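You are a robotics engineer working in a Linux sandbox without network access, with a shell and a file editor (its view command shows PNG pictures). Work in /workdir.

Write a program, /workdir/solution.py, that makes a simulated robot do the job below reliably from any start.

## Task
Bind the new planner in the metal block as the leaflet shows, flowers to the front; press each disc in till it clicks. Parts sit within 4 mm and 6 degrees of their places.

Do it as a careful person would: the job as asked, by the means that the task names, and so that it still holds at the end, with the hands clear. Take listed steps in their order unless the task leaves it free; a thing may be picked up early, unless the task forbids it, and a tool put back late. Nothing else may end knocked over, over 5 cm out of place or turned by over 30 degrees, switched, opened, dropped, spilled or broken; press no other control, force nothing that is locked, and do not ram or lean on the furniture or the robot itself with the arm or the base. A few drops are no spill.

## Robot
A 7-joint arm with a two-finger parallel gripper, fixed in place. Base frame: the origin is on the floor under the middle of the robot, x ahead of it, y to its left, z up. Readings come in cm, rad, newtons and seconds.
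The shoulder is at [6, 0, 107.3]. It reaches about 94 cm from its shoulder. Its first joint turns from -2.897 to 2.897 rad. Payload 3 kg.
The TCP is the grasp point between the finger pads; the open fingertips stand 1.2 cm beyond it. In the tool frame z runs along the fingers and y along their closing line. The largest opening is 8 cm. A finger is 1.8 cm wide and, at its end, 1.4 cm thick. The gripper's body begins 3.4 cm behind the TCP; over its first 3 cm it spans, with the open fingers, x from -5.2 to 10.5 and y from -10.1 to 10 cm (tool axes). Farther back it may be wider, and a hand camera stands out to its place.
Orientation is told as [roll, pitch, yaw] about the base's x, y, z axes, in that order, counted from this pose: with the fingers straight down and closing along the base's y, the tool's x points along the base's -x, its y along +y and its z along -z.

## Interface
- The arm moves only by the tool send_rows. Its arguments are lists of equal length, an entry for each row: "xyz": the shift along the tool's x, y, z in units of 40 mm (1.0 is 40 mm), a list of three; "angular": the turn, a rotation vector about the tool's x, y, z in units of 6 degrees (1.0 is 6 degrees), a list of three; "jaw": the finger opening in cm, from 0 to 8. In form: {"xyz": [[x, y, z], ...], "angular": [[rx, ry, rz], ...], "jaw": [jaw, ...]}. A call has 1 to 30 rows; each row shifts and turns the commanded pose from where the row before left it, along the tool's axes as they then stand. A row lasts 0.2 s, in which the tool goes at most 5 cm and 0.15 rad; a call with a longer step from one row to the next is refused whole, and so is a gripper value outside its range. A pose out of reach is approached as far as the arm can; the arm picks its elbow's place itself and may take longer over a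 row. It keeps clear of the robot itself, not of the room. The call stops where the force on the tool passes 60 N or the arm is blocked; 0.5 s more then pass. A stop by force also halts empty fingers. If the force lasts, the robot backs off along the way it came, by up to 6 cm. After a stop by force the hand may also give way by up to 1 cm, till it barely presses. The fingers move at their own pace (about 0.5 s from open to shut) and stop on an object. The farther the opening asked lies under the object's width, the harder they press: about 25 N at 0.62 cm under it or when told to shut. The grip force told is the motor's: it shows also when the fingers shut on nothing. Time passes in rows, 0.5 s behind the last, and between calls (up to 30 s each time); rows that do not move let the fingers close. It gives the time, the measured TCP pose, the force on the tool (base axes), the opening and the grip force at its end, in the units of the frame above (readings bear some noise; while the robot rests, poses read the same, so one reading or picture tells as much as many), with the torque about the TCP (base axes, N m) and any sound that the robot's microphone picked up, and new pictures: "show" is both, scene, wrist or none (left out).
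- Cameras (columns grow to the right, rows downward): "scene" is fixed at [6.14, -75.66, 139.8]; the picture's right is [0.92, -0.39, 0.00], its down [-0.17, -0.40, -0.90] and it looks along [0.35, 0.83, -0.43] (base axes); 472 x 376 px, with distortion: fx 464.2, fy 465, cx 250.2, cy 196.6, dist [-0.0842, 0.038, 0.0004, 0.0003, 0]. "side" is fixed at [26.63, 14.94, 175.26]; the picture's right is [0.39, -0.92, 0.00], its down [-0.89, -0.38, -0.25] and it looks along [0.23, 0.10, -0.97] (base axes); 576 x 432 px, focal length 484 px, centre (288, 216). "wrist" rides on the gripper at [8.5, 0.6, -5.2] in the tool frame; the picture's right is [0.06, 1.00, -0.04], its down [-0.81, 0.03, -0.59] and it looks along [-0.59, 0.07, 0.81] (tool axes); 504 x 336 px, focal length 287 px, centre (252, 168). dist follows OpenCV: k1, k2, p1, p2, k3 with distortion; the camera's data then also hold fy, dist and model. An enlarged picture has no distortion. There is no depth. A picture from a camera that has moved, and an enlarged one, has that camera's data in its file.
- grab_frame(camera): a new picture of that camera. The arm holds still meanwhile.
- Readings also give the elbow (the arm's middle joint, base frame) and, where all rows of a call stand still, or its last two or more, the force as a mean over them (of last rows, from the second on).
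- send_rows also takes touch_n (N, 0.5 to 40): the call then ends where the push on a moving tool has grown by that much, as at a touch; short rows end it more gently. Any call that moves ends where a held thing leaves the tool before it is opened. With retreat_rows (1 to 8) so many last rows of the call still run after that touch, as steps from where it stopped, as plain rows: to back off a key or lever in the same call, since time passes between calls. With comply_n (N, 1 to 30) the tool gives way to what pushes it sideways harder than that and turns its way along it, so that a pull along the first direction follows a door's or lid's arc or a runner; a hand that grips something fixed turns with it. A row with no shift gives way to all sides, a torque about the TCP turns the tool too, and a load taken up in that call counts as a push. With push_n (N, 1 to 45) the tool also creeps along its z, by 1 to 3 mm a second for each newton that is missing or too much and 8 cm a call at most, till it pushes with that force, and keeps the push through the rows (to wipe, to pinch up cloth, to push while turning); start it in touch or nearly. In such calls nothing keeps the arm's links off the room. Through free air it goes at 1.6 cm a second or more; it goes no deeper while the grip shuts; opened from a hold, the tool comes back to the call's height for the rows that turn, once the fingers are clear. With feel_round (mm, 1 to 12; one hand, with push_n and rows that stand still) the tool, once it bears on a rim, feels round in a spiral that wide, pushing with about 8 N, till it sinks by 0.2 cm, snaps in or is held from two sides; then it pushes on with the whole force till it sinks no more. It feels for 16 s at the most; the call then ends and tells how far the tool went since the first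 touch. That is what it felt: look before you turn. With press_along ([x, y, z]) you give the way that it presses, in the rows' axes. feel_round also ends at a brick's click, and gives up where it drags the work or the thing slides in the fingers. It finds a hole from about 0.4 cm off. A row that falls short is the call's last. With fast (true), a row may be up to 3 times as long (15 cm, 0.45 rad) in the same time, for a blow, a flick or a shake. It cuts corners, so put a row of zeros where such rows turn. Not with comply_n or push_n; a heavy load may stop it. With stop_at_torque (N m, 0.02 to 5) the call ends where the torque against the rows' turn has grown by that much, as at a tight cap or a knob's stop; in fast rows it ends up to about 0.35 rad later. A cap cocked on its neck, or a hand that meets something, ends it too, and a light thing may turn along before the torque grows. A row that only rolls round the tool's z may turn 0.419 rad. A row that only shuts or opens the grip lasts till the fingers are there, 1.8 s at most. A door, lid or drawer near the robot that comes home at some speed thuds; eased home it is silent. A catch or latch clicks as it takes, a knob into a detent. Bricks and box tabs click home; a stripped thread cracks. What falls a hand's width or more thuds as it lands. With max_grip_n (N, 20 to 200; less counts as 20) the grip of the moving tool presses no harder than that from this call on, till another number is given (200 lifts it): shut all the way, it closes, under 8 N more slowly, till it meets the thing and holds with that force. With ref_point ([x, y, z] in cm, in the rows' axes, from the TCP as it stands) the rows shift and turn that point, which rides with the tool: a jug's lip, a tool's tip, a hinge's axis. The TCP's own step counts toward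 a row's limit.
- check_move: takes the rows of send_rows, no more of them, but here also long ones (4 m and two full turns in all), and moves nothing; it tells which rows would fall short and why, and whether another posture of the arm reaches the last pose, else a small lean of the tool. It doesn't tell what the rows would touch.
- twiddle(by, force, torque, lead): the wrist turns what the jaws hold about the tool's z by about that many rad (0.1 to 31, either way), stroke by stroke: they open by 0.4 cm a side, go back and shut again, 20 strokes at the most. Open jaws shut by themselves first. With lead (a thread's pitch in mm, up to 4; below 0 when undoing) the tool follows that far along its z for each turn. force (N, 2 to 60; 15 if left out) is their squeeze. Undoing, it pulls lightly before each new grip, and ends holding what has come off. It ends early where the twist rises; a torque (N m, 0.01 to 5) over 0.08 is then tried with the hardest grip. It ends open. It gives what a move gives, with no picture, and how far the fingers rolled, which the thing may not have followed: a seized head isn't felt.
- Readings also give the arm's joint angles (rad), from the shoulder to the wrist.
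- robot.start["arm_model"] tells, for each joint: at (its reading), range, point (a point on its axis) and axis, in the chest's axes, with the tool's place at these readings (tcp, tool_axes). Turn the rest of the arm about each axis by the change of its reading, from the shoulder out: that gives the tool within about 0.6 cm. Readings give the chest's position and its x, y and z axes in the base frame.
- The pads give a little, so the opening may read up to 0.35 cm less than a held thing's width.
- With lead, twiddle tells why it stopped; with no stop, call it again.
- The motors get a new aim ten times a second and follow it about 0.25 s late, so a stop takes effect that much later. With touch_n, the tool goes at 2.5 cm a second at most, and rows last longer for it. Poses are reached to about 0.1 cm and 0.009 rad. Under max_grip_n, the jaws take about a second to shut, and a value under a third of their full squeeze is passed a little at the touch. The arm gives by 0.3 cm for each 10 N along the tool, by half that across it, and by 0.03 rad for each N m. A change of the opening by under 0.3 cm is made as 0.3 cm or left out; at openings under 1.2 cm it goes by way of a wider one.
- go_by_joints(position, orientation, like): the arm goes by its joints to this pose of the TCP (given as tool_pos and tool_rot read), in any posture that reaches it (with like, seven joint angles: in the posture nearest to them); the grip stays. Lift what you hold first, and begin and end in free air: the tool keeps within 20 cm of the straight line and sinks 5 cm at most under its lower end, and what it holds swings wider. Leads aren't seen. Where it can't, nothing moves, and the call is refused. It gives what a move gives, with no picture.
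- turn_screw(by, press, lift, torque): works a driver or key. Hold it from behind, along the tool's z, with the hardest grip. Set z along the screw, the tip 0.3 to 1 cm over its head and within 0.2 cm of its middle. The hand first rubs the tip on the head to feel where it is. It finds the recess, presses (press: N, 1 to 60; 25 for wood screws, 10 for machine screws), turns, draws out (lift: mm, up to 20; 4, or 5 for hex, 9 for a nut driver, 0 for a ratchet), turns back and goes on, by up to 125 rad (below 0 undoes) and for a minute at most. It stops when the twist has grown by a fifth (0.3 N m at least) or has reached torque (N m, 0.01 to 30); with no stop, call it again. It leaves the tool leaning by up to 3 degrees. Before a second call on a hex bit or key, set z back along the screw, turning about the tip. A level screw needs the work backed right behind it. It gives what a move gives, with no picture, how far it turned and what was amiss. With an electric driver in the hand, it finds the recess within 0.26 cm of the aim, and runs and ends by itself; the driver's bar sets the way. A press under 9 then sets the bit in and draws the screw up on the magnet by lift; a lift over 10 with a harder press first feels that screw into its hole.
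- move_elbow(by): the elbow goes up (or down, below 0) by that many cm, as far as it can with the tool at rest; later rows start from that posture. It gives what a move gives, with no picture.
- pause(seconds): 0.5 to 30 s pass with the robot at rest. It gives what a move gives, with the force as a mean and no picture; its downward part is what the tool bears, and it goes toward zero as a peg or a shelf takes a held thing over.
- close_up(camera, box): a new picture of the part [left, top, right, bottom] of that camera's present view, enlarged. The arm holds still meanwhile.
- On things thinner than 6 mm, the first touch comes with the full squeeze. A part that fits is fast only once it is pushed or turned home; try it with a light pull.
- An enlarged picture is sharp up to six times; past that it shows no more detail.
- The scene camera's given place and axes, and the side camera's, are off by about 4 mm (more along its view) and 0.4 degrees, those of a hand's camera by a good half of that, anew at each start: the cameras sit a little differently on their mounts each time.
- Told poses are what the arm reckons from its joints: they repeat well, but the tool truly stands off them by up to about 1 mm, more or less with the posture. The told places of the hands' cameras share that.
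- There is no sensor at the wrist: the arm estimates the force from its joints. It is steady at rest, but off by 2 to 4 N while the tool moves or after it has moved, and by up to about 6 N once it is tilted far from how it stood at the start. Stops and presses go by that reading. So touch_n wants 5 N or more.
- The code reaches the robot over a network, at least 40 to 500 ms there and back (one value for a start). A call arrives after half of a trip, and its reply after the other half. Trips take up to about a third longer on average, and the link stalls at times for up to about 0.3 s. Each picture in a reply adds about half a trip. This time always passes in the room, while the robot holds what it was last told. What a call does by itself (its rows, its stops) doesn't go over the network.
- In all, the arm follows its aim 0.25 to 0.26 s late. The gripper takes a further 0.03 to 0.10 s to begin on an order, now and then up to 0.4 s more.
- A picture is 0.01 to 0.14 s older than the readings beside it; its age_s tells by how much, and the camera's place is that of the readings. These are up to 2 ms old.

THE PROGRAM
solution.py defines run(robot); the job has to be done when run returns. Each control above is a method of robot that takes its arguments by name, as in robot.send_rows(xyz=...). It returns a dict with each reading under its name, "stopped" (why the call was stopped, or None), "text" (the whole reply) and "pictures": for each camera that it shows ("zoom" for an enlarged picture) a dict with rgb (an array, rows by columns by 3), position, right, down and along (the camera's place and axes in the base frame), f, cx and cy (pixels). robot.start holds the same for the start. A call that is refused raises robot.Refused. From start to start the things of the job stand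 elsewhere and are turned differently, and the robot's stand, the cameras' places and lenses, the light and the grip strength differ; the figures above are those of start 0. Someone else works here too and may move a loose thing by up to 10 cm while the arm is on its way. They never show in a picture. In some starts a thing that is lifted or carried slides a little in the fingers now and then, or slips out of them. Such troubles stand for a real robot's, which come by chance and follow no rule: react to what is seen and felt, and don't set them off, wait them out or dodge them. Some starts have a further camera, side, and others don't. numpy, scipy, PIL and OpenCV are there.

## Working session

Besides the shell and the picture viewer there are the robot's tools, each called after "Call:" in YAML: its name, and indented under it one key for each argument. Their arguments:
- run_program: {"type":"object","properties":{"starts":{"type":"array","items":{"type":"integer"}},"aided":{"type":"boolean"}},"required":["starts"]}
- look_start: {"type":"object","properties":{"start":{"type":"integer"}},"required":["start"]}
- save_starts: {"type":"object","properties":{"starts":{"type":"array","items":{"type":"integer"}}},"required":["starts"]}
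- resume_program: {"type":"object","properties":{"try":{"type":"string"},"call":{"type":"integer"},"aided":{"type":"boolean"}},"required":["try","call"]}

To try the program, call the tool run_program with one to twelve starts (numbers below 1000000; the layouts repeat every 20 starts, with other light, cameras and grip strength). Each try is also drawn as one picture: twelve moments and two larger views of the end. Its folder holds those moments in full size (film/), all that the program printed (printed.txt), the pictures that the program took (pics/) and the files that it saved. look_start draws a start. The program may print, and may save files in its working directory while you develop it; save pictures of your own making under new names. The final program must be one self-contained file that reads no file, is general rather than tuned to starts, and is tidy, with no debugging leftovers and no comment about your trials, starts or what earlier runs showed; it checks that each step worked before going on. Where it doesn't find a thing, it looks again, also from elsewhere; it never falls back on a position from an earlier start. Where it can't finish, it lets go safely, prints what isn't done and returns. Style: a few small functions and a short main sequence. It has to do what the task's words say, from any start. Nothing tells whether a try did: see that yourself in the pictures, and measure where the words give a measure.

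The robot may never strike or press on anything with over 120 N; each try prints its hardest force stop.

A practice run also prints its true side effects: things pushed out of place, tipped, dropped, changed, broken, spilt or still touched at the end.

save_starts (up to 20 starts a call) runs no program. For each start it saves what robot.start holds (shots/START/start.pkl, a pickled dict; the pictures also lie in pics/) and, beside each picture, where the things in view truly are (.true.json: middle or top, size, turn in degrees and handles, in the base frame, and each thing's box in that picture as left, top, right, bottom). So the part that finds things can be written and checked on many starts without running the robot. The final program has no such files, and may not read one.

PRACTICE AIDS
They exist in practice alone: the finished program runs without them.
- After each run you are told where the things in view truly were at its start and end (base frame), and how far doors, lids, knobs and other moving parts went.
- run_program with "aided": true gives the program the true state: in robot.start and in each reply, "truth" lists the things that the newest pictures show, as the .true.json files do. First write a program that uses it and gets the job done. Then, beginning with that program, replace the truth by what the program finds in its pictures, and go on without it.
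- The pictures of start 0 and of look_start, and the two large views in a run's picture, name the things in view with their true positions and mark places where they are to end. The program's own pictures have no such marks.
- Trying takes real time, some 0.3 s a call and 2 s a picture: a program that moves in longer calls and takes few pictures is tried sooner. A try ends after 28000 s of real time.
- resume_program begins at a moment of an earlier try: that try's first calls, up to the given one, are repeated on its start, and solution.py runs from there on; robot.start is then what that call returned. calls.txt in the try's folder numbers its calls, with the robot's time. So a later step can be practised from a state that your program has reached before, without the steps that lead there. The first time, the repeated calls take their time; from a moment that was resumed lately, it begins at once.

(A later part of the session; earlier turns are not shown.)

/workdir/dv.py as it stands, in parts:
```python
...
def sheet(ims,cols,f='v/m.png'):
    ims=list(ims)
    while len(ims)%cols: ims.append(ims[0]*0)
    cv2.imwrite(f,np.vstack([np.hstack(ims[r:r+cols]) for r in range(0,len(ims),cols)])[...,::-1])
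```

View /workdir/v/m.png

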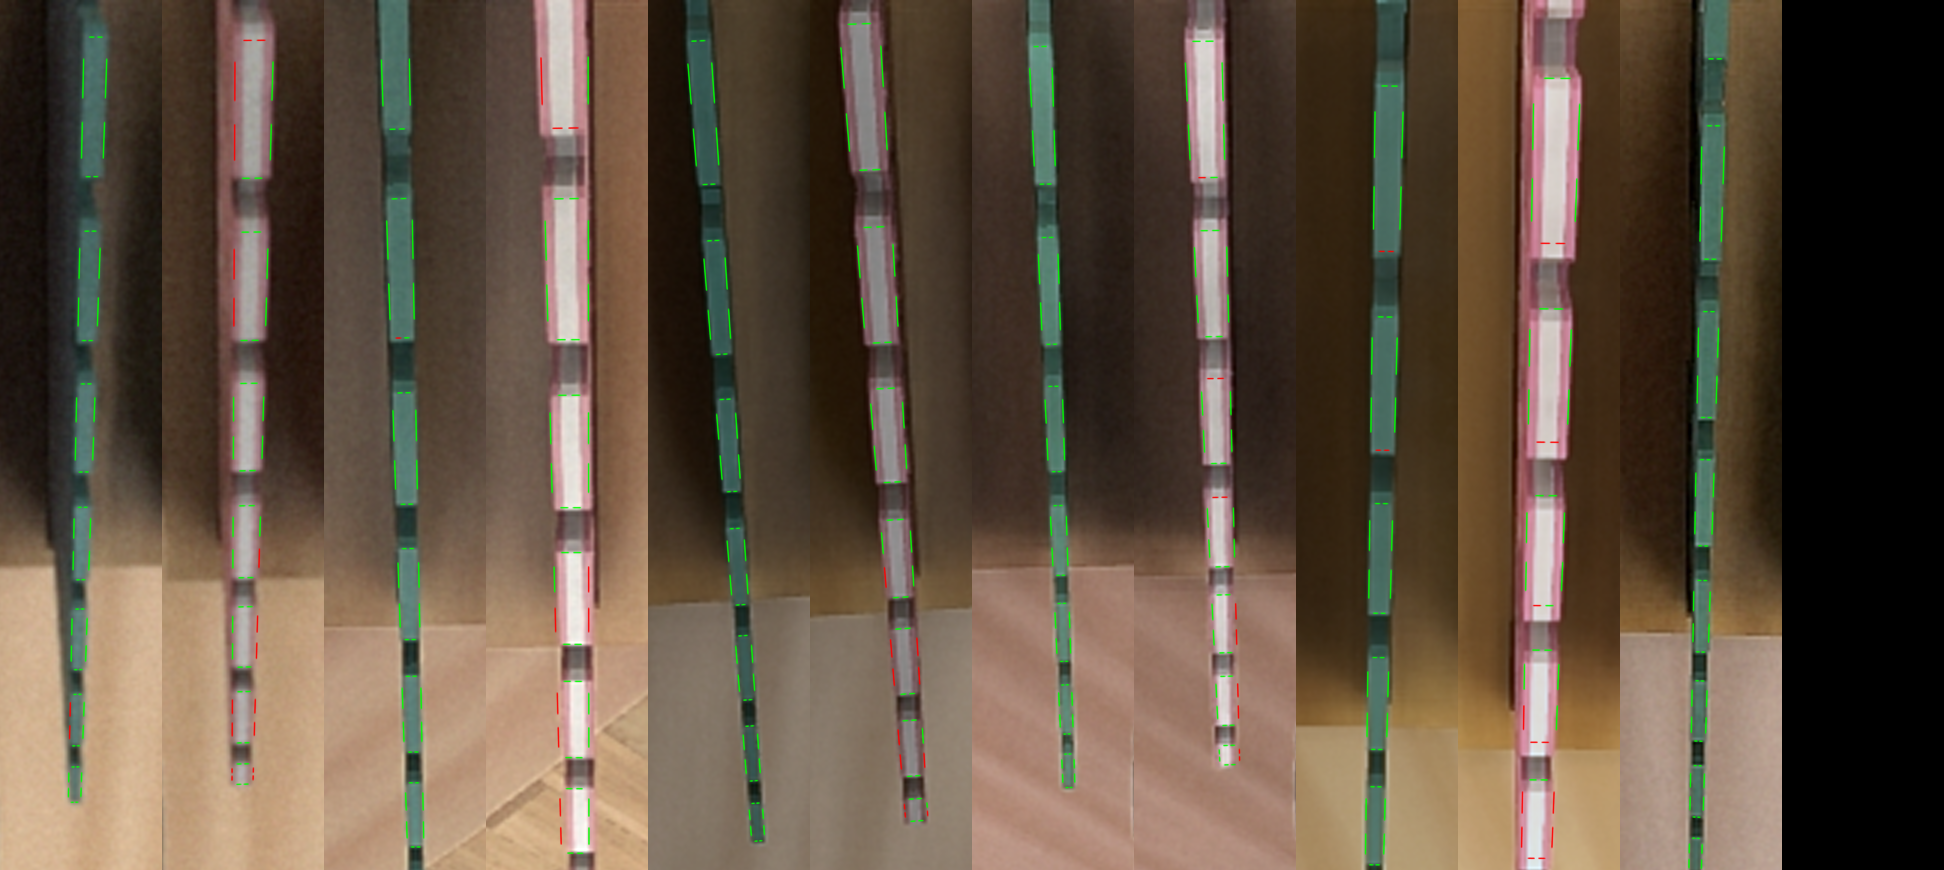

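```bash
cd /workdir && ls && cat p1.py
```

```text
an.py
cal.pkl
dv.py
e1.py
e2.py
e3.py
e4.py
e5.py
e6.py
fit0.py
lib0.py
mont.py
p1.py
pics
runs
shots
solution.py
start0
t1.py
t2.py
t3.py
t4.py
v
"""Binds a disc-bound planner: five pages go into the block's slots, seven discs into their notches.

Everything is found with the hand camera. Lengths are in cm. A pose is [x, y, z, yaw, pitch, scale]
of the middle of a thing's top; the sizes below hold at scale 1, and the scale is measured.
"""
import copy

import cv2
import numpy as np
from scipy.ndimage import gaussian_filter1d, maximum_filter1d
from scipy.optimize import least_squares
from scipy.spatial.transform import Rotation

X, Y, Z, YAW, PITCH, SCALE = range(6)
UP = np.array([0.0, 0.0, 1.0])

BLOCK = (22.0, 9.0, 5.0)                  # length, width, height
HOLDER = (22.4, 6.35, 1.8)
COVER = (19.0, 0.3, 12.4)
SECTION = (17.8, 0.5, 11.7)
DISC = 4.4
SLOTS = (1.55, 0.82, 0.0, -0.82, -1.55)   # across the block, from the back to the front
NOTCHES = 2.54 * np.arange(-3, 4)         # along a page
NOTCH_WIDTH = 0.58
SEATS = 3.1 * np.arange(-3, 4)            # along the disc holder
RACK_FLOOR = 0.6                          # a page's foot over the table, in the rack
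SPINE = 8.0                               # the seated pages' top over the block
PAGE_HUES = {"back cover": 265, "blue section": 212, "yellow section": 47, "pink section": 345,
             "front cover": 168}


# ---------------------------------------------------------------- geometry

def heading(yaw):
    return np.array([np.cos(yaw), np.sin(yaw), 0.0])


def wrap(angle, period=2 * np.pi):
    return (angle + period / 2) % period - period / 2


def turn(yaw, pitch=0.0):
    return Rotation.from_euler("yz", [pitch, yaw]).as_matrix()


def place(pose, points):
    """Points of a thing, in the base frame."""
    return pose[:3] + pose[SCALE] * np.asarray(points, float) @ turn(pose[YAW], pose[PITCH]).T


def shifted(pose, offset):
    return np.r_[place(pose, offset), pose[YAW:]]


def grid(xs, ys, zs=0.0):
    return np.stack(np.meshgrid(xs, ys, zs), -1).squeeze()


def page_size(name):
    return COVER if "cover" in name else SECTION


def outline(*lines):
    """Short pieces (middle, end, is a bright ridge) of lines (from, to, pieces, is a bright ridge)."""
    rows = [np.r_[p + (q - p) / 2, q, ridge] for a, b, count, ridge in lines
            for p, q in zip(np.linspace(a, b, count + 1), np.linspace(a, b, count + 1)[1:])]
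    return np.array(rows)


def rectangle(size):
    x, y = size[0] / 2, size[1] / 2
    return ([((0.3 - x, s * y, 0), (x - 0.3, s * y, 0), 14, False) for s in (-1, 1)]
            + [((s * x, 0.3 - y, 0), (s * x, y - 0.3, 0), 10, False) for s in (-1, 1)])


def teeth(size):
    """Where each tooth of a page's notched edge begins and ends."""
    sides = np.r_[-size[X] / 2, NOTCHES - NOTCH_WIDTH / 2, NOTCHES + NOTCH_WIDTH / 2, size[X] / 2]
    return np.sort(sides).reshape(-1, 2)


def page_face(size):
    """The edges of a page that show from its -y side."""
    sides, y = teeth(size).ravel(), size[Y] / 2
    return outline(*[((x, -y, -0.2), (x, -y, -1.1), 1, False) for x in sides[1:-1]],
                   *[((x, -y, -0.2), (x, -y, -3.2), 4, False) for x in sides[[0, -1]]],
                   *[((a + 0.2, y, 0), (b - 0.2, y, 0), 2, False) for a, b in teeth(size)])


def page_top(size):
    """The edges of a page that show from above."""
    y = size[Y] / 2
    return outline(*[((a + 0.2, s, 0), (b - 0.2, s, 0), 2, False) for a, b in teeth(size) for s in (-y, y)],
                   *[((x, -0.7 * y, 0), (x, 0.7 * y, 0), 2, False) for x in (teeth(size) + [0.1, -0.1]).ravel()])


BLOCK_OUTLINE = outline(*rectangle(BLOCK), *[((-8.5, y, 0), (8.5, y, 0), 8, True)
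                                             for y in (-1.23, -0.41, 0.41, 1.23)])
HOLDER_OUTLINE = outline(*rectangle(HOLDER))


# ---------------------------------------------------------------- pictures

class View:
    """A hand-camera picture. `mount` corrects the camera's told place and axes."""

    def __init__(self, picture, mount):
        self.rgb = picture["rgb"].astype(np.float32)
        self.position = np.array(picture["position"], float)
        self.axes = np.column_stack([picture[k] for k in ("right", "down", "along")])
        self.focal = picture["f"]
        self.centre = np.array([picture["cx"], picture["cy"]]) - 0.5
        self.mount = mount

    def project(self, points):
        seen = (points - self.position) @ self.axes - self.mount[:3]
        seen = seen @ Rotation.from_rotvec(self.mount[3:]).as_matrix()
        return seen[..., :2] / np.maximum(seen[..., 2:], 0.1) * self.focal + self.centre

    def with_rgb(self, rgb):
        view = copy.copy(self)
        view.rgb = rgb
        return view

    def pixels(self, where):
        """Colours at picture coordinates; NaN outside the picture."""
        flat = where.reshape(len(where), -1, 2).astype(np.float32)
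        colours = cv2.remap(self.rgb, flat, None, cv2.INTER_LINEAR, borderValue=(np.nan,) * 3)
        return colours.reshape(where.shape[:-1] + (3,))

    def colours(self, pose, points):
        return self.pixels(self.project(place(pose, points)))

    def frame(self, height, yaw=0.0):
        """The level pose at this height that the camera looks at."""
        along = self.axes[:, 2]
        return np.r_[self.position + along * (height - self.position[Z]) / along[Z], yaw, 0, 1]


def find_edges(view, pose, model, reach):
    """For each piece of the model: the sharpest edge within `reach` pixels, its normal, and if there is one."""
    middle = view.project(place(pose, model[:, :3]))
    along = view.project(place(pose, model[:, 3:6])) - middle
    normal = along[:, ::-1] * [1, -1] / np.linalg.norm(along, axis=1, keepdims=True)
    steps = np.arange(-reach - 3, reach + 3.1, 0.5)
    profile = view.pixels(middle[:, None, None] + steps[:, None, None] * normal[:, None, None]
                          + np.linspace(-1, 1, 9)[:, None] * along[:, None, None]).mean(2)
    ridge = model[:, 6] > 0
    sharp = np.linalg.norm(gaussian_filter1d(profile, 1.5, axis=1, order=1), axis=2)
    sharp[ridge] = -3 * gaussian_filter1d(profile[ridge].mean(2), 2.2, axis=1, order=2) * (reach <= 2)
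    inside = np.isfinite(profile).all((1, 2))
    sharp = np.nan_to_num(sharp)
    best = sharp[:, 6:-6].argmax(1) + 6
    before, peak, after = (sharp[np.arange(len(best)), best + k] for k in (-1, 0, 1))
    offset = steps[best] + 0.25 * np.clip((before - after) / np.minimum(before - 2 * peak + after, -1e-6), -1, 1)
    found = inside & (peak >= np.maximum(before, after)) & (peak > 1.0)
    return middle + offset[:, None] * normal, normal, found, inside


def fit(views, model, pose, slack, mount_slack=0.0, reaches=(8, 4, 2, 2)):
    """Lays a model's edges onto the views. The pose may change by about `slack`, the camera's mount
    by about `mount_slack`. Returns the pose and the least share of edges that agree in a view."""
    mount = views[0].mount
    start = np.r_[pose, mount]
    slack = np.r_[slack, np.broadcast_to(mount_slack, 6)]
    spread = np.diag(slack)[:, slack > 0]
    change = np.zeros(spread.shape[1])

    def misses(change):
        state = start + spread @ change
        mount[:] = state[6:]
        points = place(state[:6], model[:, :3])
        return [((view.project(points) - at) * normal).sum(1)[found]
                for view, (at, normal, found, _) in zip(views, edges)]

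    for reach in reaches:
        edges = [find_edges(view, pose, model, reach) for view in views]
        soft = max(0.6, reach / 5)
        change = least_squares(lambda c: np.r_[soft * np.arctan(np.concatenate(misses(c)) / soft), 0.5 * c], change).x
        pose = (start + spread @ change)[:6]
    shares = [np.sum(abs(miss) < 1.2) / max(edge[3].sum(), len(model) / 3) for miss, edge in zip(misses(change), edges)]
    return pose, min(shares)


def find_bar(view, height, weights, inner, outer):
    """The (contrast, pose) at which a mix of log colours is highest in all inner boxes against all outer
    ones. A box is (x, y, length, width) and stands for its mirror images too."""
    cell, best = 0.4, (-np.inf, None)
    cells = grid(*[np.arange(-55, 55, cell)] * 2)

    def means(plan, boxes):
        for x, y, length, width in boxes:
            mean = cv2.sepFilter2D(plan, -1, *[np.full(n, 1 / n) for n in (int(length / cell) | 1, int(width / cell) | 1)])
            for dx, dy in {(x, y), (-x, y), (x, -y), (-x, -y)}:
                yield np.roll(mean, (round(dy / cell), round(dx / cell)), (0, 1))

    for yaw in np.radians(np.arange(0, 180, 3)):
        frame = view.frame(height, yaw)
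        plan = np.log(view.colours(frame, cells) + 10) @ np.float32(weights)
        contrast = np.nan_to_num(np.min(list(means(plan, inner)), 0) - np.max(list(means(plan, outer)), 0))
        contrast = cv2.GaussianBlur(contrast, (0, 0), 1)
        if contrast.max() > best[0]:
            best = contrast.max(), shifted(frame, cells.reshape(-1, 3)[contrast.argmax()])
    return best


def spot_block(view, table):
    """Fine dark lines in a plain frame."""
    lines = view.with_rgb(cv2.morphologyEx(view.rgb, cv2.MORPH_BLACKHAT, np.ones((5, 5))))
    return find_bar(lines, table + BLOCK[Z], (0.33, 0.33, 0.33), [(0, 0, 5, 3), (6.5, 0, 5, 3)],
                    [(0, 3.2, 6, 1), (6.5, 3.2, 6, 1), (10.4, 0, 1, 6)])


def spot_holder(view, table):
    """A dark, reddish bar."""
    return find_bar(view, table + HOLDER[Z], (1, -1.5, -0.5), [(0, 0, 7, 5.4), (7.6, 0, 6, 5.4)],
                    [(0, 5.2, 7, 2), (7.6, 5.2, 6, 2), (13.2, 0, 2, 6)])


def hue_and_depth(colours):
    """Hue in degrees and saturation."""
    hsv = cv2.cvtColor(np.nan_to_num(colours).reshape(1, -1, 3).astype(np.float32) + 5, cv2.COLOR_RGB2HSV)
    return np.moveaxis(hsv.reshape(colours.shape)[..., :2], -1, 0)


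def spot_rack(view, table, block):
    """The (area, pose) of the largest patch of cool colours, the covers', away from the block."""
    frame, cells = view.frame(table + 9), grid(*[np.arange(-55, 55, 0.5)] * 2)
    hue, depth = hue_and_depth(view.colours(frame, cells))
    cool = (abs(hue - 215) < 75) & (depth > 0.25)
    corners = view.project(place(block, grid([-11, 11], [-3, 3], [0, SPINE + 1]).reshape(-1, 3)))
    hidden = cv2.fillConvexPoly(np.zeros_like(view.rgb), cv2.convexHull(corners.astype(np.int32)), (1, 1, 1))
    cool &= view.with_rgb(hidden).colours(frame, cells)[..., 0] == 0
    area = cv2.GaussianBlur(cool.astype(np.float32), (0, 0), 12)
    return area.max(), shifted(frame, cells.reshape(-1, 3)[area.argmax()])


def notched_edges(view, frame, size, yaws):
    """Poses near `frame` at which the picture looks most like the top of a page: [(score, pose)]."""
    cell, peaks = 0.1, []
    cells = grid(np.arange(-19, 19, cell), np.arange(-17, 17, cell))
    xs = np.arange(-110, 111) * cell
    comb = np.exp(-((xs[:, None] - teeth(size).ravel()) / 0.13) ** 2 / 2).max(1)
    comb = comb / comb.sum() - (comb < 0.1) / np.sum(comb < 0.1)
    for yaw in yaws:
        pose = np.r_[frame[:3], yaw, frame[PITCH:]]
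        plan = cv2.GaussianBlur(np.log(view.colours(pose, cells) + 20), (0, 0), 0.7)
        across, along = (np.nan_to_num(np.linalg.norm(g, axis=2)) for g in np.gradient(plan, axis=(0, 1)))
        cuts = cv2.sepFilter2D((along - across) / (along + across + 0.03), -1, comb, np.full(7, 1 / 7))
        best = cuts.max(1)
        for row in np.flatnonzero((best == maximum_filter1d(best, 31)) & (best > 0.12)):
            peaks.append((best[row], shifted(pose, cells[row, cuts[row].argmax()])))
    kept = []
    for score, pose in sorted(peaks, key=lambda peak: -peak[0]):
        if all(abs((pose - other)[:3] @ heading(other[YAW] + np.pi / 2)) > 2.5 for _, other in kept):
            kept.append((score, pose))
    return kept[:7]
```

```bash
cd /workdir && cat lib0.py && echo ------- && cat e3.py && echo ------- && cat e4.py && echo ------ && cat e6.py && echo ----- && cat dv.py && cat mont.py
```

```text
import numpy as np, cv2, pickle
from scipy.spatial.transform import Rotation as Rot
DOWN=np.diag([-1.,1,-1])
def rz(a): return Rot.from_euler('z',a).as_matrix()
def toolR(yaw,pitch=0.): return Rot.from_euler('xyz',[0,pitch,yaw]).as_matrix()@DOWN
def wrap(a): return (a+np.pi)%(2*np.pi)-np.pi
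class Arm:
    def __init__(s,robot):
        s.robot=robot; s.jaw=8.; s.log=[]; s.truth=robot.start.get('truth'); s.take(robot.start)
    def take(s,r):
        if r.get('truth'): s.truth=r['truth']
        if 'tool_pos' in r:
            s.r=r; s.p=np.array(r['tool_pos']); s.rot=np.array(r['tool_rot']); s.R=Rot.from_euler('xyz',r['tool_rot']).as_matrix()@DOWN; s.q=np.array(r['joint angles'])
        return r
    def rows(s,poses,jaw):
        p,R=s.p,s.R; X=[];A=[]
        for p1,R1 in poses:
            X.append((R.T@(p1-p)/4).tolist()); A.append((Rot.from_matrix(R.T@R1).as_rotvec()/np.radians(6)).tolist()); p,R=p1,R1
        return dict(xyz=X,angular=A,jaw=[float(jaw)]*len(X))
    def yaw_now(s):
        y=s.q[0]+s.q[2]-s.q[6]; return y+wrap(s.rot[2]-y)
    def unwrap(s,p,yaw):
        az=np.arctan2(p[1],p[0]-6); return az+0.785+wrap(yaw-az-0.785)
    def go(s,p,yaw,pitch=0.,jaw=None,step=4.,**kw):
        if jaw is not None: s.jaw=jaw
        p=np.array(p,float); e1=np.array([0,pitch,s.unwrap(p,yaw)])
        while True:
            e0=np.array([s.rot[0],s.rot[1],s.yaw_now()])
            n=int(max(1,np.ceil(np.linalg.norm(p-s.p)/step),np.ceil(np.linalg.norm(e1-e0)/0.135)))
            poses=[(s.p+(p-s.p)*k/n,Rot.from_euler('xyz',e0+(e1-e0)*k/n).as_matrix()@DOWN) for k in range(1,min(n,30)+1)]
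            r=s.take(s.robot.send_rows(**s.rows(poses,s.jaw),**kw))
            if n<=30 or r['stopped']: return r
    def say(s,tag=''):
        r=s.r
        extra=[l for l in r['text'].split('\n') if l.split(':')[0] not in ('t','tool_pos','tool_rot','contact_force','moment','width','grasp_force','joint angles','elbow',"joints allow a turn about the tool's z of",'chest position','chest axes')]
        print(tag,'t',r['t'],r['tool_pos'],r['tool_rot'],'F',r['contact_force'],'M',r['moment'],'w',r['width'],r['grasp_force'],'stop',r['stopped'],extra)
    def snap(s,tag,cam='wrist',box=None):
        r=s.take(s.robot.grab_frame(camera=cam) if box is None else s.robot.close_up(camera=cam,box=[float(b) for b in box]))
        pic=list(r['pictures'].values())[0]
        s.log.append(dict(tag=tag,pic=pic,p=s.p,R=s.R,q=s.q,truth=r.get('truth')))
        return pic
    def save(s): pickle.dump(s.log,open('log.pkl','wb'))
def project(pic,P):
    d=np.asarray(P)-pic['position']; z=d@pic['along']
    return np.stack([pic['cx']+pic['f']*(d@pic['right'])/z,pic['cy']+pic['f']*(d@pic['down'])/z],-1)
def thing(truth,name): return [t for t in (truth['things'] if isinstance(truth,dict) else truth) if t['name']==name]
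-------
Z=np.array([0,0,1.])
def settle(a,tip,yaw,L,tol=(.06,.04),n=8):
    Rd=toolR(yaw)
    for i in range(n):
        e=Rd.T@(tip-(a.p+a.R[:,2]*L)); w=Rot.from_matrix(a.R.T@Rd).as_rotvec()
        if abs(e[0])<tol[0] and abs(e[1])+abs(w[2])*L*.4<tol[1]+.015: break
        d=e-np.cross([0,0,w[2]],[0,0,L])
        a.take(a.robot.send_rows(xyz=[(d*.8/4).tolist()],angular=[[0,0,w[2]*.8/np.radians(6)]],jaw=[a.jaw]))
    print('  settled',i,e.round(3),w.round(4))
def run(robot):
    a=Arm(robot); T=a.truth
    c=np.array([47.79,27.58,79.3]); yb=np.radians(26.7); u=np.array([np.cos(yb),np.sin(yb),0]); v=np.cross(Z,u)
    for name,off in [('back cover',1.55),('blue section',.82),('yellow section',0),('pink section',-.82),('front cover',-1.55)]:
        t=thing(T,name)[0]; top=np.r_[t['centre'][:2],t['foot_top_z'][1]]; H=t['size'][2]; yaw=np.radians(-71 if 'cover' in name else 109)
        yaw=np.radians(109)
        a.go([*a.p[:2],104],a.rot[2]); a.go([*top[:2],104],yaw,jaw=2.4); a.go(top+Z*8,yaw); a.snap('pre8'); a.go(top+Z*2.5,yaw); a.snap('pre')
        a.go(top-Z*.6,yaw); settle(a,top-Z*H,yaw,H-.6,(.06,.2)); a.take(robot.send_rows(xyz=[[0,0,0]]*2,angular=[[0,0,0]]*2,jaw=[0,0])); a.jaw=0; a.say('shut'); a.snap('shut')
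        a.go(top+Z*3,yaw,step=1); a.go([*top[:2],104],yaw); a.say('lifted'); 
        s=c+v*off; L=H-.6
        a.go([*s[:2],104],yb); a.go(s+Z*(L+.4),yb,step=2); settle(a,s+Z*.4,yb,L); a.snap('over'); print(thing(a.truth,name))
        a.go(s+Z*(L-.8),yb,step=.2,touch_n=8); a.say('entered')
        if name=='back cover':
            a.go(s+Z*(L-5),yb,step=.3,touch_n=8); a.say('seated'); stack=a.p[2]+.6
        else:
            a.go([*s[:2],stack+1.45],yb,step=.3,touch_n=8); a.say('low')
        a.take(robot.send_rows(xyz=[[0,0,0]]*2,angular=[[0,0,0]]*2,jaw=[2,2])); a.jaw=2; a.say('open')
        a.go(a.p+Z*6,yb); a.snap('after'); print(thing(a.truth,name),thing(a.truth,'binding block'))
    a.save()
-------
Z=np.array([0,0,1.])
def settle(a,tip,yaw,L,tol=(.06,.04),n=8):
    Rd=toolR(yaw)
    for i in range(n):
        e=Rd.T@(tip-(a.p+a.R[:,2]*L)); w=Rot.from_matrix(a.R.T@Rd).as_rotvec()
        if abs(e[0])<tol[0] and abs(e[1])+abs(w[2])*L*.4<tol[1]+.015: break
        d=e-np.cross([0,0,w[2]],[0,0,L])
        a.take(a.robot.send_rows(xyz=[(d*.8/4).tolist()],angular=[[0,0,w[2]*.8/np.radians(6)]],jaw=[a.jaw]))
    print('  settled',i,e.round(3),w.round(4))
def run(robot):
    a=Arm(robot); a.jaw=2
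    c=np.array([47.79,27.58,87.3]); yb=np.radians(26.7); u=np.array([np.cos(yb),np.sin(yb),0]); v=np.cross(Z,u)
    D=[(61.3,9.8),(59.5,7.2),(56.0,2.1),(54.3,-.4),(57.8,4.7),(52.5,-3),(50.8,-5.6)]
    yaw=np.radians(-34); y2=yb-np.pi/2
    def near(p): return [(t['centre'],t['yaw'],t['tilt']) for t in thing(a.truth,'binding disc') if np.linalg.norm(np.array(t['centre'][:2])-p[:2])<1.5]
    for d,k in zip(D,(-3,-1,1,3,-2,0,2)):
        top=np.r_[d,79.2]
        a.go([*a.p[:2],99],a.rot[2]); a.go([*top[:2],99],yaw,jaw=1.8); a.go(top+Z*3,yaw); a.snap('pre')
        a.go(top-Z*.4,yaw); settle(a,top-Z*4.4,yaw,4,(.08,.2)); a.take(robot.send_rows(xyz=[[0,0,0]]*2,angular=[[0,0,0]]*2,jaw=[0,0])); a.jaw=0; a.say('shut')
        a.go(top+Z*3,yaw,step=1); a.go([*top[:2],99],yaw)
        s=c+u*k*2.54; L=4
        a.go([*s[:2],99],y2); a.go(s+Z*(L+.4),y2,step=2); settle(a,s+Z*.4,y2,L); a.snap('over'); print(s,near(s))
        a.go(s+Z*(L-2.2),y2,step=.15,touch_n=8); a.say('touch'); a.snap('touch'); print(near(s))
        for j in range(8):
            a.take(robot.send_rows(xyz=[[0,0,.05]],angular=[[0,0,0]],jaw=[0])); a.say(' push')
            if a.r['contact_force'][2]>35 or 'click' in a.r['text']: break
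        a.take(robot.send_rows(xyz=[[0,0,-.008*a.r['contact_force'][2]]],angular=[[0,0,0]],jaw=[0]))
        a.take(robot.send_rows(xyz=[[0,0,0]]*2,angular=[[0,0,0]]*2,jaw=[1.2,1.2])); a.jaw=1.2; a.say('open')
        a.go(a.p+Z*5,y2); a.snap('after'); print(near(s))
    a.save()
------
Z=np.array([0,0,1.])
def H(a): return np.array([np.cos(a),np.sin(a),0])
def run(robot):
    a=Arm(robot); T=a.truth
    a.go([*a.p[:2],106],0)
    for name,d,shift in (('pink section',-7,0),('front cover',7,-7)):
        p=thing(T,name)[0]; n=H(np.radians(80)); y=np.radians(170)
        top=np.r_[p['centre'][:2],p['foot_top_z'][1]]+n*shift
        a.go(top+Z*12,y,jaw=1.8); a.go(top+Z*2,y); a.go(top-Z*1.8,y,step=.5,touch_n=8); a.say('down')
        a.take(robot.send_rows(xyz=[[0,0,0]]*2,angular=[[0,0,0]]*2,jaw=[0,0])); a.jaw=0; a.say('shut')
        for k in (.15,.5,1):
            a.go(top-Z*1.8+n*d*k,y,step=.4,touch_n=30); a.say('drag'); a.snap('x'); print([(t['centre'],t['yaw'],t['tilt']) for t in thing(a.truth,name)+thing(a.truth,'page rack')])
        a.take(robot.send_rows(xyz=[[0,0,0]]*2,angular=[[0,0,0]]*2,jaw=[1.8,1.8])); a.jaw=1.8
        a.go(a.p+Z*8,y)
-----
from p1 import *
def draw(v,pose,model,k=2,box=None):
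    im=cv2.resize(np.clip(v.rgb,0,255).astype(np.uint8),None,fx=k,fy=k,interpolation=cv2.INTER_CUBIC)
    at,n,f,ins=find_edges(v,pose,model,2); m=v.project(place(pose,model[:,:3])); e=v.project(place(pose,model[:,3:6]))
    for a,b,c,nn,ok,i in zip(m,e,at,n,f,ins):
        if not i: continue
        good=ok and abs((a-c)@nn)<1.2
        P=lambda p:tuple(int(x) for x in ((p+.5)*k-.5)*16)
        cv2.line(im,P(a-(b-a)*.6),P(a+(b-a)*.6),(0,255,0) if good else (255,0,0),1,cv2.LINE_AA,4)
    if box is not None: im=im[box[1]*k:box[3]*k,box[0]*k:box[2]*k]
    return im
def sheet(ims,cols,f='v/m.png'):
    ims=list(ims)
    while len(ims)%cols: ims.append(ims[0]*0)
    cv2.imwrite(f,np.vstack([np.hstack(ims[r:r+cols]) for r in range(0,len(ims),cols)])[...,::-1])
import sys,cv2,numpy as np
# usage: mont.py out cols w files...
out,cols,w=sys.argv[1],int(sys.argv[2]),int(sys.argv[3])
ims=[]
for f in sys.argv[4:]:
    im=cv2.imread(f); h=int(im.shape[0]*w/im.shape[1]); im=cv2.resize(im,(w,h),interpolation=cv2.INTER_CUBIC if w>im.shape[1] else cv2.INTER_AREA)
    p=f.split('/'); cv2.putText(im,(p[1][:14]+' ' if len(p)>2 else '')+p[-1][:-4],(3,14),0,.45,(0,0,255),1); ims.append(im)
H=max(i.shape[0] for i in ims)
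ims=[np.pad(i,((0,H-i.shape[0]),(0,0),(0,0))) for i in ims]
while len(ims)%cols: ims.append(ims[0]*0)
cv2.imwrite(out,np.vstack([np.hstack(ims[r:r+cols]) for r in range(0,len(ims),cols)]))
```

View /workdir/start0/pics/000_scene.png

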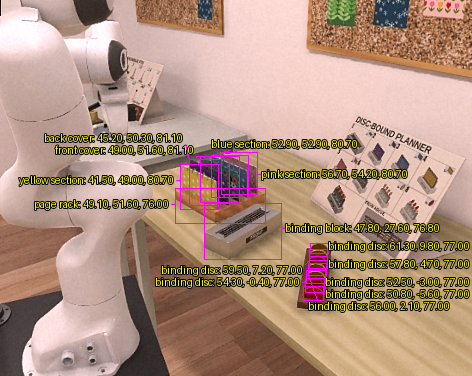

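```bash
cd /workdir && cat e5.py && echo ---- && cat t2.py && echo ---- && cat t3.py && echo ---- && cat t4.py && ls runs runs/007_start21 && python3 -c "
import pickle
L=pickle.load(open('runs/007_start21/log.pkl','rb'))
import pprint
pprint.pprint(L[0],width=200)
"
```

```text
Z=np.array([0,0,1.])
def H(a): return np.array([np.cos(a),np.sin(a),0])
def run(robot):
    a=Arm(robot); T=a.truth
    a.log.append(dict(tag='start',truth=T,cams=list(robot.start['pictures'])))
    a.go([*a.p[:2],112],0)
    azs=[-5,30,65,100]
    if np.arctan2(a.p[1],a.p[0]-6)>.8: azs=azs[::-1]
    for az in np.radians(azs):
        a.go(np.array([6,0,124])+H(az)*52,az,pitch=.35,step=4.9); a.snap('survey')
    b=thing(T,'binding block')[0]; c=np.array(b['centre']); yb=np.radians(b['yaw']); c[2]=b['foot_top_z'][1]
    a.go(c+Z*32,np.arctan2(c[1],c[0]-6))
    ks=sorted(range(4),key=lambda k:a.unwrap(c,yb+k*np.pi/2)); out=[]
    for k in ks:
        y=yb+k*np.pi/2
        if k%2:
            a.go(c+Z*26+H(y)*8,y,pitch=.6); a.snap('bp')
            a.go(c+Z*13-H(y)*4,y); a.snap('bs')
        else:
            a.go(c+Z*13,y); a.snap('be')
        out.append((round(float(a.unwrap(c,y)-np.arctan2(c[1],c[0]-6)),2),round(float(wrap(a.rot[2]-y)),2),float(a.q[6]),float(a.q[2])))
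    a.go(c+Z*28,np.arctan2(c[1],c[0]-6))
    ps=[thing(T,n)[0] for n in ('front cover','back cover','pink section','blue section','yellow section')]
    rc=np.mean([p['centre'] for p in ps],0); rc[2]=ps[0]['foot_top_z'][1]; yr=np.radians(ps[0]['yaw'])+np.pi/2
    a.go(rc+Z*16-H(yr)*4,yr); a.snap('rack')
    for p in ps[:3:2]:
        top=np.r_[p['centre'][:2],p['foot_top_z'][1]]
        a.go(top+Z*10-H(yr)*3,yr); a.snap('front '+p['name'])
        a.go(top+Z*7,yr+np.pi/2,jaw=2.4); a.snap('edge '+p['name']); a.jaw=8
    a.go(c+Z*28,np.arctan2(c[1],c[0]-6))
    ds=thing(T,'binding disc'); dc=np.mean([d['centre'] for d in ds],0); yd=np.radians(ds[0]['yaw'])+np.pi/2
    if abs(wrap(yd-np.arctan2(dc[1],dc[0]-6)-.785))>np.pi/2: yd+=np.pi
    a.go(dc+Z*16,yd); a.snap('discs')
    a.go(np.array(ds[0]['centre'])+Z*6,yd,jaw=1.7); a.snap('disc')
    a.log[0]['out']=out
    a.save()
----
from p1 import *
import pickle,time
from lib0 import thing
np.set_printoptions(precision=2,suppress=True,linewidth=190)
MS=[.25,.25,.35,.005,.005,.005]
out={}
for i in range(21,33):
    L=pickle.load(open(f'runs/007_start{i}/log.pkl','rb')); T=L[0]['truth']; mount=np.zeros(6)
    b=thing(T,'binding block')[0]; tp=np.r_[b['centre'][:2],b['foot_top_z'][1],np.radians(b['yaw']),0,b['size'][0]/22]
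    V=[View(l['pic'],mount) for l in L[1:11]]
    t=time.time()
    pose=tp+[.3,-.3,0,.02,0,0]
    pose,sh=fit(V[4:],BLOCK_OUTLINE,pose,[1,1,1,.05,0,.05],MS,(16,8,4,2,2))
    e=pose-tp; m=mount.copy(); out[i]=(pose,m)
    per=[fit([v],BLOCK_OUTLINE,pose,[1,1,0,.05,0,0],reaches=(2,2)) for v in V[4:]]
    print(i,e[:3],f'{np.degrees(e[3]):.2f} {e[5]*22:.2f} sh {sh:.2f}',m[:3],m[3:]*1000,np.array([np.linalg.norm((p-pose)[:2]) for p,s in per]),np.array([s for p,s in per]),round(time.time()-t,1))
pickle.dump(out,open('cal.pkl','wb'))
----
from p1 import *
import pickle,time
from lib0 import thing
np.set_printoptions(precision=2,suppress=True,linewidth=190)
C=pickle.load(open('cal.pkl','rb'))
for i in range(21,33):
    L=pickle.load(open(f'runs/007_start{i}/log.pkl','rb')); T=L[0]['truth']; block,mount=C[i]; s=block[5]; table=block[2]-5*s
    V=[View(l['pic'],mount) for l in L[1:]]
    w=np.array([np.nanmedian(v.colours(block,grid(np.arange(-9,9.1),[-3.2,3.2])),(0,1)) for v in V[4:10]]); w=np.median(w/w.mean(1,keepdims=True),0)
    V=[v.with_rgb(v.rgb/w.astype(np.float32)) for v in V]
    P={n:thing(T,n)[0] for n in PAGE_HUES}; rc=np.mean([p['centre'] for p in P.values()],0); ry=np.radians(P['front cover']['yaw'])
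    R=[spot_rack(v,table,block) for v in V[:4]]; k=np.argmax([r[0] for r in R]); t=time.time()
    fr=np.r_[R[k][1][:2],table+13*s,0,0,s]
    e=notched_edges(V[k],fr,COVER,np.radians(np.arange(0,180,2)))
    o=f'{i} w{w} a{np.array([r[0] for r in R])} e{np.linalg.norm(fr[:2]-rc[:2]):.1f} '+(f'y{np.degrees(wrap(e[0][1][3]-ry,np.pi)):.0f} {e[0][0]:.2f}' if e else 'none')+f' {time.time()-t:.0f}s\n    '
    for size in (COVER,SECTION):
        fr[2]=table+(size[2]+.6)*s
        for sc,pose in notched_edges(V[10],fr,size,ry+np.radians(np.arange(-5.3,5,1))):
            pose,sh=fit([V[10]],page_outline(size),pose,[.5,.5,.05,.02,0,0],reaches=(5,3,2))
            hue,dep=hue_and_depth(np.nanmedian(V[10].colours(pose,grid(NOTCHES[1:]-1.27,-size[1]/2,[-.3,-.6,-.9])),(0,1)))
            n=min(P,key=lambda n:np.linalg.norm(pose[:2]-P[n]['centre'][:2])); d=(pose[:3]-P[n]['centre'])@turn(ry)
            if np.hypot(*d[:2])<1 and page_size(n)==size: o+=f'[{n[:2]} {sc:.2f} {sh:.2f} h{hue:.0f} {dep:.2f} {d[0]:.2f} {d[1]:.2f}]'
            elif np.hypot(*d[:2])>1.5: o+=f'(x {sc:.2f} {sh:.2f})'
    print(o.replace('0.','.'))
----
from dv import *
import pickle,time
from lib0 import thing
C=pickle.load(open('cal.pkl','rb')); ims=[]
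for i in range(21,33):
    L=pickle.load(open(f'runs/007_start{i}/log.pkl','rb')); T=L[0]['truth']; block,mount=C[i]; s=block[5]; table=block[2]-5*s
    V=[View(l['pic'],mount) for l in L[1:]]; o=f'{i}'
    w=np.array([np.nanmedian(v.colours(block,grid(np.arange(-9,9.1),[-3.2,3.2])),(0,1)) for v in V[4:10]]); w=np.median(w/w.mean(1,keepdims=True),0)
    V=[v.with_rgb(v.rgb/w.astype(np.float32)) for v in V]
    ry=np.radians(thing(T,'front cover')[0]['yaw'])
    for n,k in (('front cover',11),('pink section',13)):
        t=thing(T,n)[0]; size=page_size(n); tp=np.r_[t['centre'][:2],table+(size[2]+.6)*s,ry,0,s]
        if np.linalg.norm(L[k+2]['p'][:2]-tp[:2])>.5: continue
        p1,s1=fit([V[k]],page_face(size),tp,[.5,.5,.05,.02,0,0],reaches=(5,3,2))
        p2,s2=fit([V[k+1]],page_top(size),p1,[.5,.5,.05,.02,0,0],reaches=(4,2,2))
        d1=(p1-tp)[:3]@turn(ry); d2=(p2-p1)[:3]@turn(ry)
        o+=f' [{n[:2]} {s1:.2f} {d1.round(2)} | {s2:.2f} {d2.round(2)} {np.degrees(p2[3]-p1[3]):.1f}]'
        if i<27:
            c=int(V[k+1].project(p2[:3])[0]); ims.append(draw(V[k+1],p2,page_top(size),3,[c-27,0,c+27,290]))
    ds=thing(T,'binding disc'); dc=np.mean([d['centre'] for d in ds],0)
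    sc,h=spot_holder(V[15],table); h[5]=s
    h,s1=fit([V[15]],HOLDER_OUTLINE,h,[1,1,.05,.05,0,0],reaches=(12,6,3,2))
    h2,s2=fit([V[16]],HOLDER_OUTLINE,h,[1,1,.05,.05,0,0],reaches=(6,3,2))
    hue,dep=hue_and_depth(np.nanmedian(V[15].colours(h,grid(SEATS,np.linspace(-1,1,7),1.1)),0))
    print(o.replace('0.','.'),f'H {sc:.2f} {s1:.2f} {((h[:3]-dc)@turn(h[3]))[:2].round(2)} {s2:.2f} {((h2[:3]-dc)@turn(h[3]))[:2].round(2)}'.replace('0.','.'),wrap(hue,360).astype(int),round(dep.min(),2))
sheet(ims,12)
runs:
002_start0
003_start0
004_start0
005_start0
006_start0
007_start21
007_start22
007_start23
007_start24
007_start25
007_start26
007_start27
007_start28
007_start29
007_start30
007_start31
007_start32
008_start22

runs/007_start21:
calls.txt
film
film.png
log.pkl
pics
printed.txt
solution.py
{'cams': ['scene', 'wrist', 'side'],
 'out': [(-1.79, -0.01, 1.829, 0.082), (-0.22, 0.0, 0.347, 0.382), (1.35, -0.0, -1.124, 0.59), (2.92, 0.0, -2.754, 0.449)],
 'tag': 'start',
 'truth': [{'centre': [55.2, 35.2, 75.7], 'foot_top_z': [73.3, 78.1], 'name': 'binding block', 'size': [21.1, 8.6, 4.8], 'tilt': 0, 'yaw': 113.0},
           {'centre': [30.8, 53.2, 79.8], 'foot_top_z': [73.9, 85.7], 'name': 'front cover', 'size': [18.2, 0.3, 11.9], 'tilt': 1, 'yaw': -59.0},
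           {'centre': [40.8, 59.2, 79.5], 'foot_top_z': [73.9, 85.1], 'name': 'pink section', 'size': [17.0, 0.5, 11.2], 'tilt': 0, 'yaw': 121.0},
           {'centre': [37.5, 57.2, 79.5], 'foot_top_z': [73.9, 85.1], 'name': 'yellow section', 'size': [17.0, 0.5, 11.2], 'tilt': 0, 'yaw': 121.0},
           {'centre': [27.7, 51.3, 79.5], 'foot_top_z': [73.9, 85.1], 'name': 'blue section', 'size': [17.0, 0.5, 11.2], 'tilt': 0, 'yaw': 121.0},
           {'centre': [34.1, 55.2, 79.8], 'foot_top_z': [73.9, 85.7], 'name': 'back cover', 'size': [18.2, 0.3, 11.9], 'tilt': 1, 'yaw': -59.0},
           {'centre': [55.5, 1.4, 75.9], 'foot_top_z': [73.5, 78.2], 'name': 'binding disc', 'size': [0.4, 4.2, 4.2], 'tilt': 7, 'yaw': 104.0},
           {'centre': [53.7, 7.1, 75.9], 'foot_top_z': [73.6, 78.1], 'name': 'binding disc', 'size': [0.4, 4.2, 4.2], 'tilt': 4, 'yaw': -75.0},
           {'centre': [51.3, 15.7, 75.9], 'foot_top_z': [73.6, 78.1], 'name': 'binding disc', 'size': [0.4, 4.2, 4.2], 'tilt': 4, 'yaw': -75.0},
           {'centre': [54.7, 4.3, 75.9], 'foot_top_z': [73.7, 78.1], 'name': 'binding disc', 'size': [0.4, 4.2, 4.2], 'tilt': 3, 'yaw': -73.0},
           {'centre': [50.5, 18.5, 75.9], 'foot_top_z': [73.8, 78.0], 'name': 'binding disc', 'size': [0.4, 4.2, 4.2], 'tilt': 0, 'yaw': 106.0},
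           {'centre': [52.2, 12.8, 75.9], 'foot_top_z': [73.8, 78.0], 'name': 'binding disc', 'size': [0.4, 4.2, 4.2], 'tilt': 0, 'yaw': -75.0},
           {'centre': [52.9, 10.0, 75.9], 'foot_top_z': [73.6, 78.1], 'name': 'binding disc', 'size': [0.4, 4.2, 4.2], 'tilt': 4, 'yaw': -75.0},
           {'centre': [53.0, 10.0, 74.2], 'foot_top_z': [73.3, 75.0], 'name': 'disc rack', 'size': [21.4, 6.1, 1.7], 'tilt': 0, 'yaw': -75.0}]}
```

```bash
cd /workdir && python3 -c "
from dv import *
import pickle
L=pickle.load(open('runs/007_start21/log.pkl','rb'))
ims=[cv2.putText(np.ascontiguousarray(l['pic']['rgb']).copy(),l['tag'],(3,14),0,.5,(255,0,0),1) for l in [L[k] for k in (2,3,5,6,7,11,12,13,14,15,16,17)]]
sheet(ims,3,'v/m.png')
L=pickle.load(open('runs/005_start0/log.pkl','rb'))
M=pickle.load(open('runs/006_start0/log.pkl','rb'))
ims=[cv2.putText(np.ascontiguousarray(l['pic']['rgb']).copy(),l['tag'],(3,14),0,.5,(255,0,0),1) for l in L[10:15]+[L[24]]+M[:4]+M[-3:-2]+M[-1:]]
sheet(ims,3,'v/m2.png')
"
```

```text
(no output)
```

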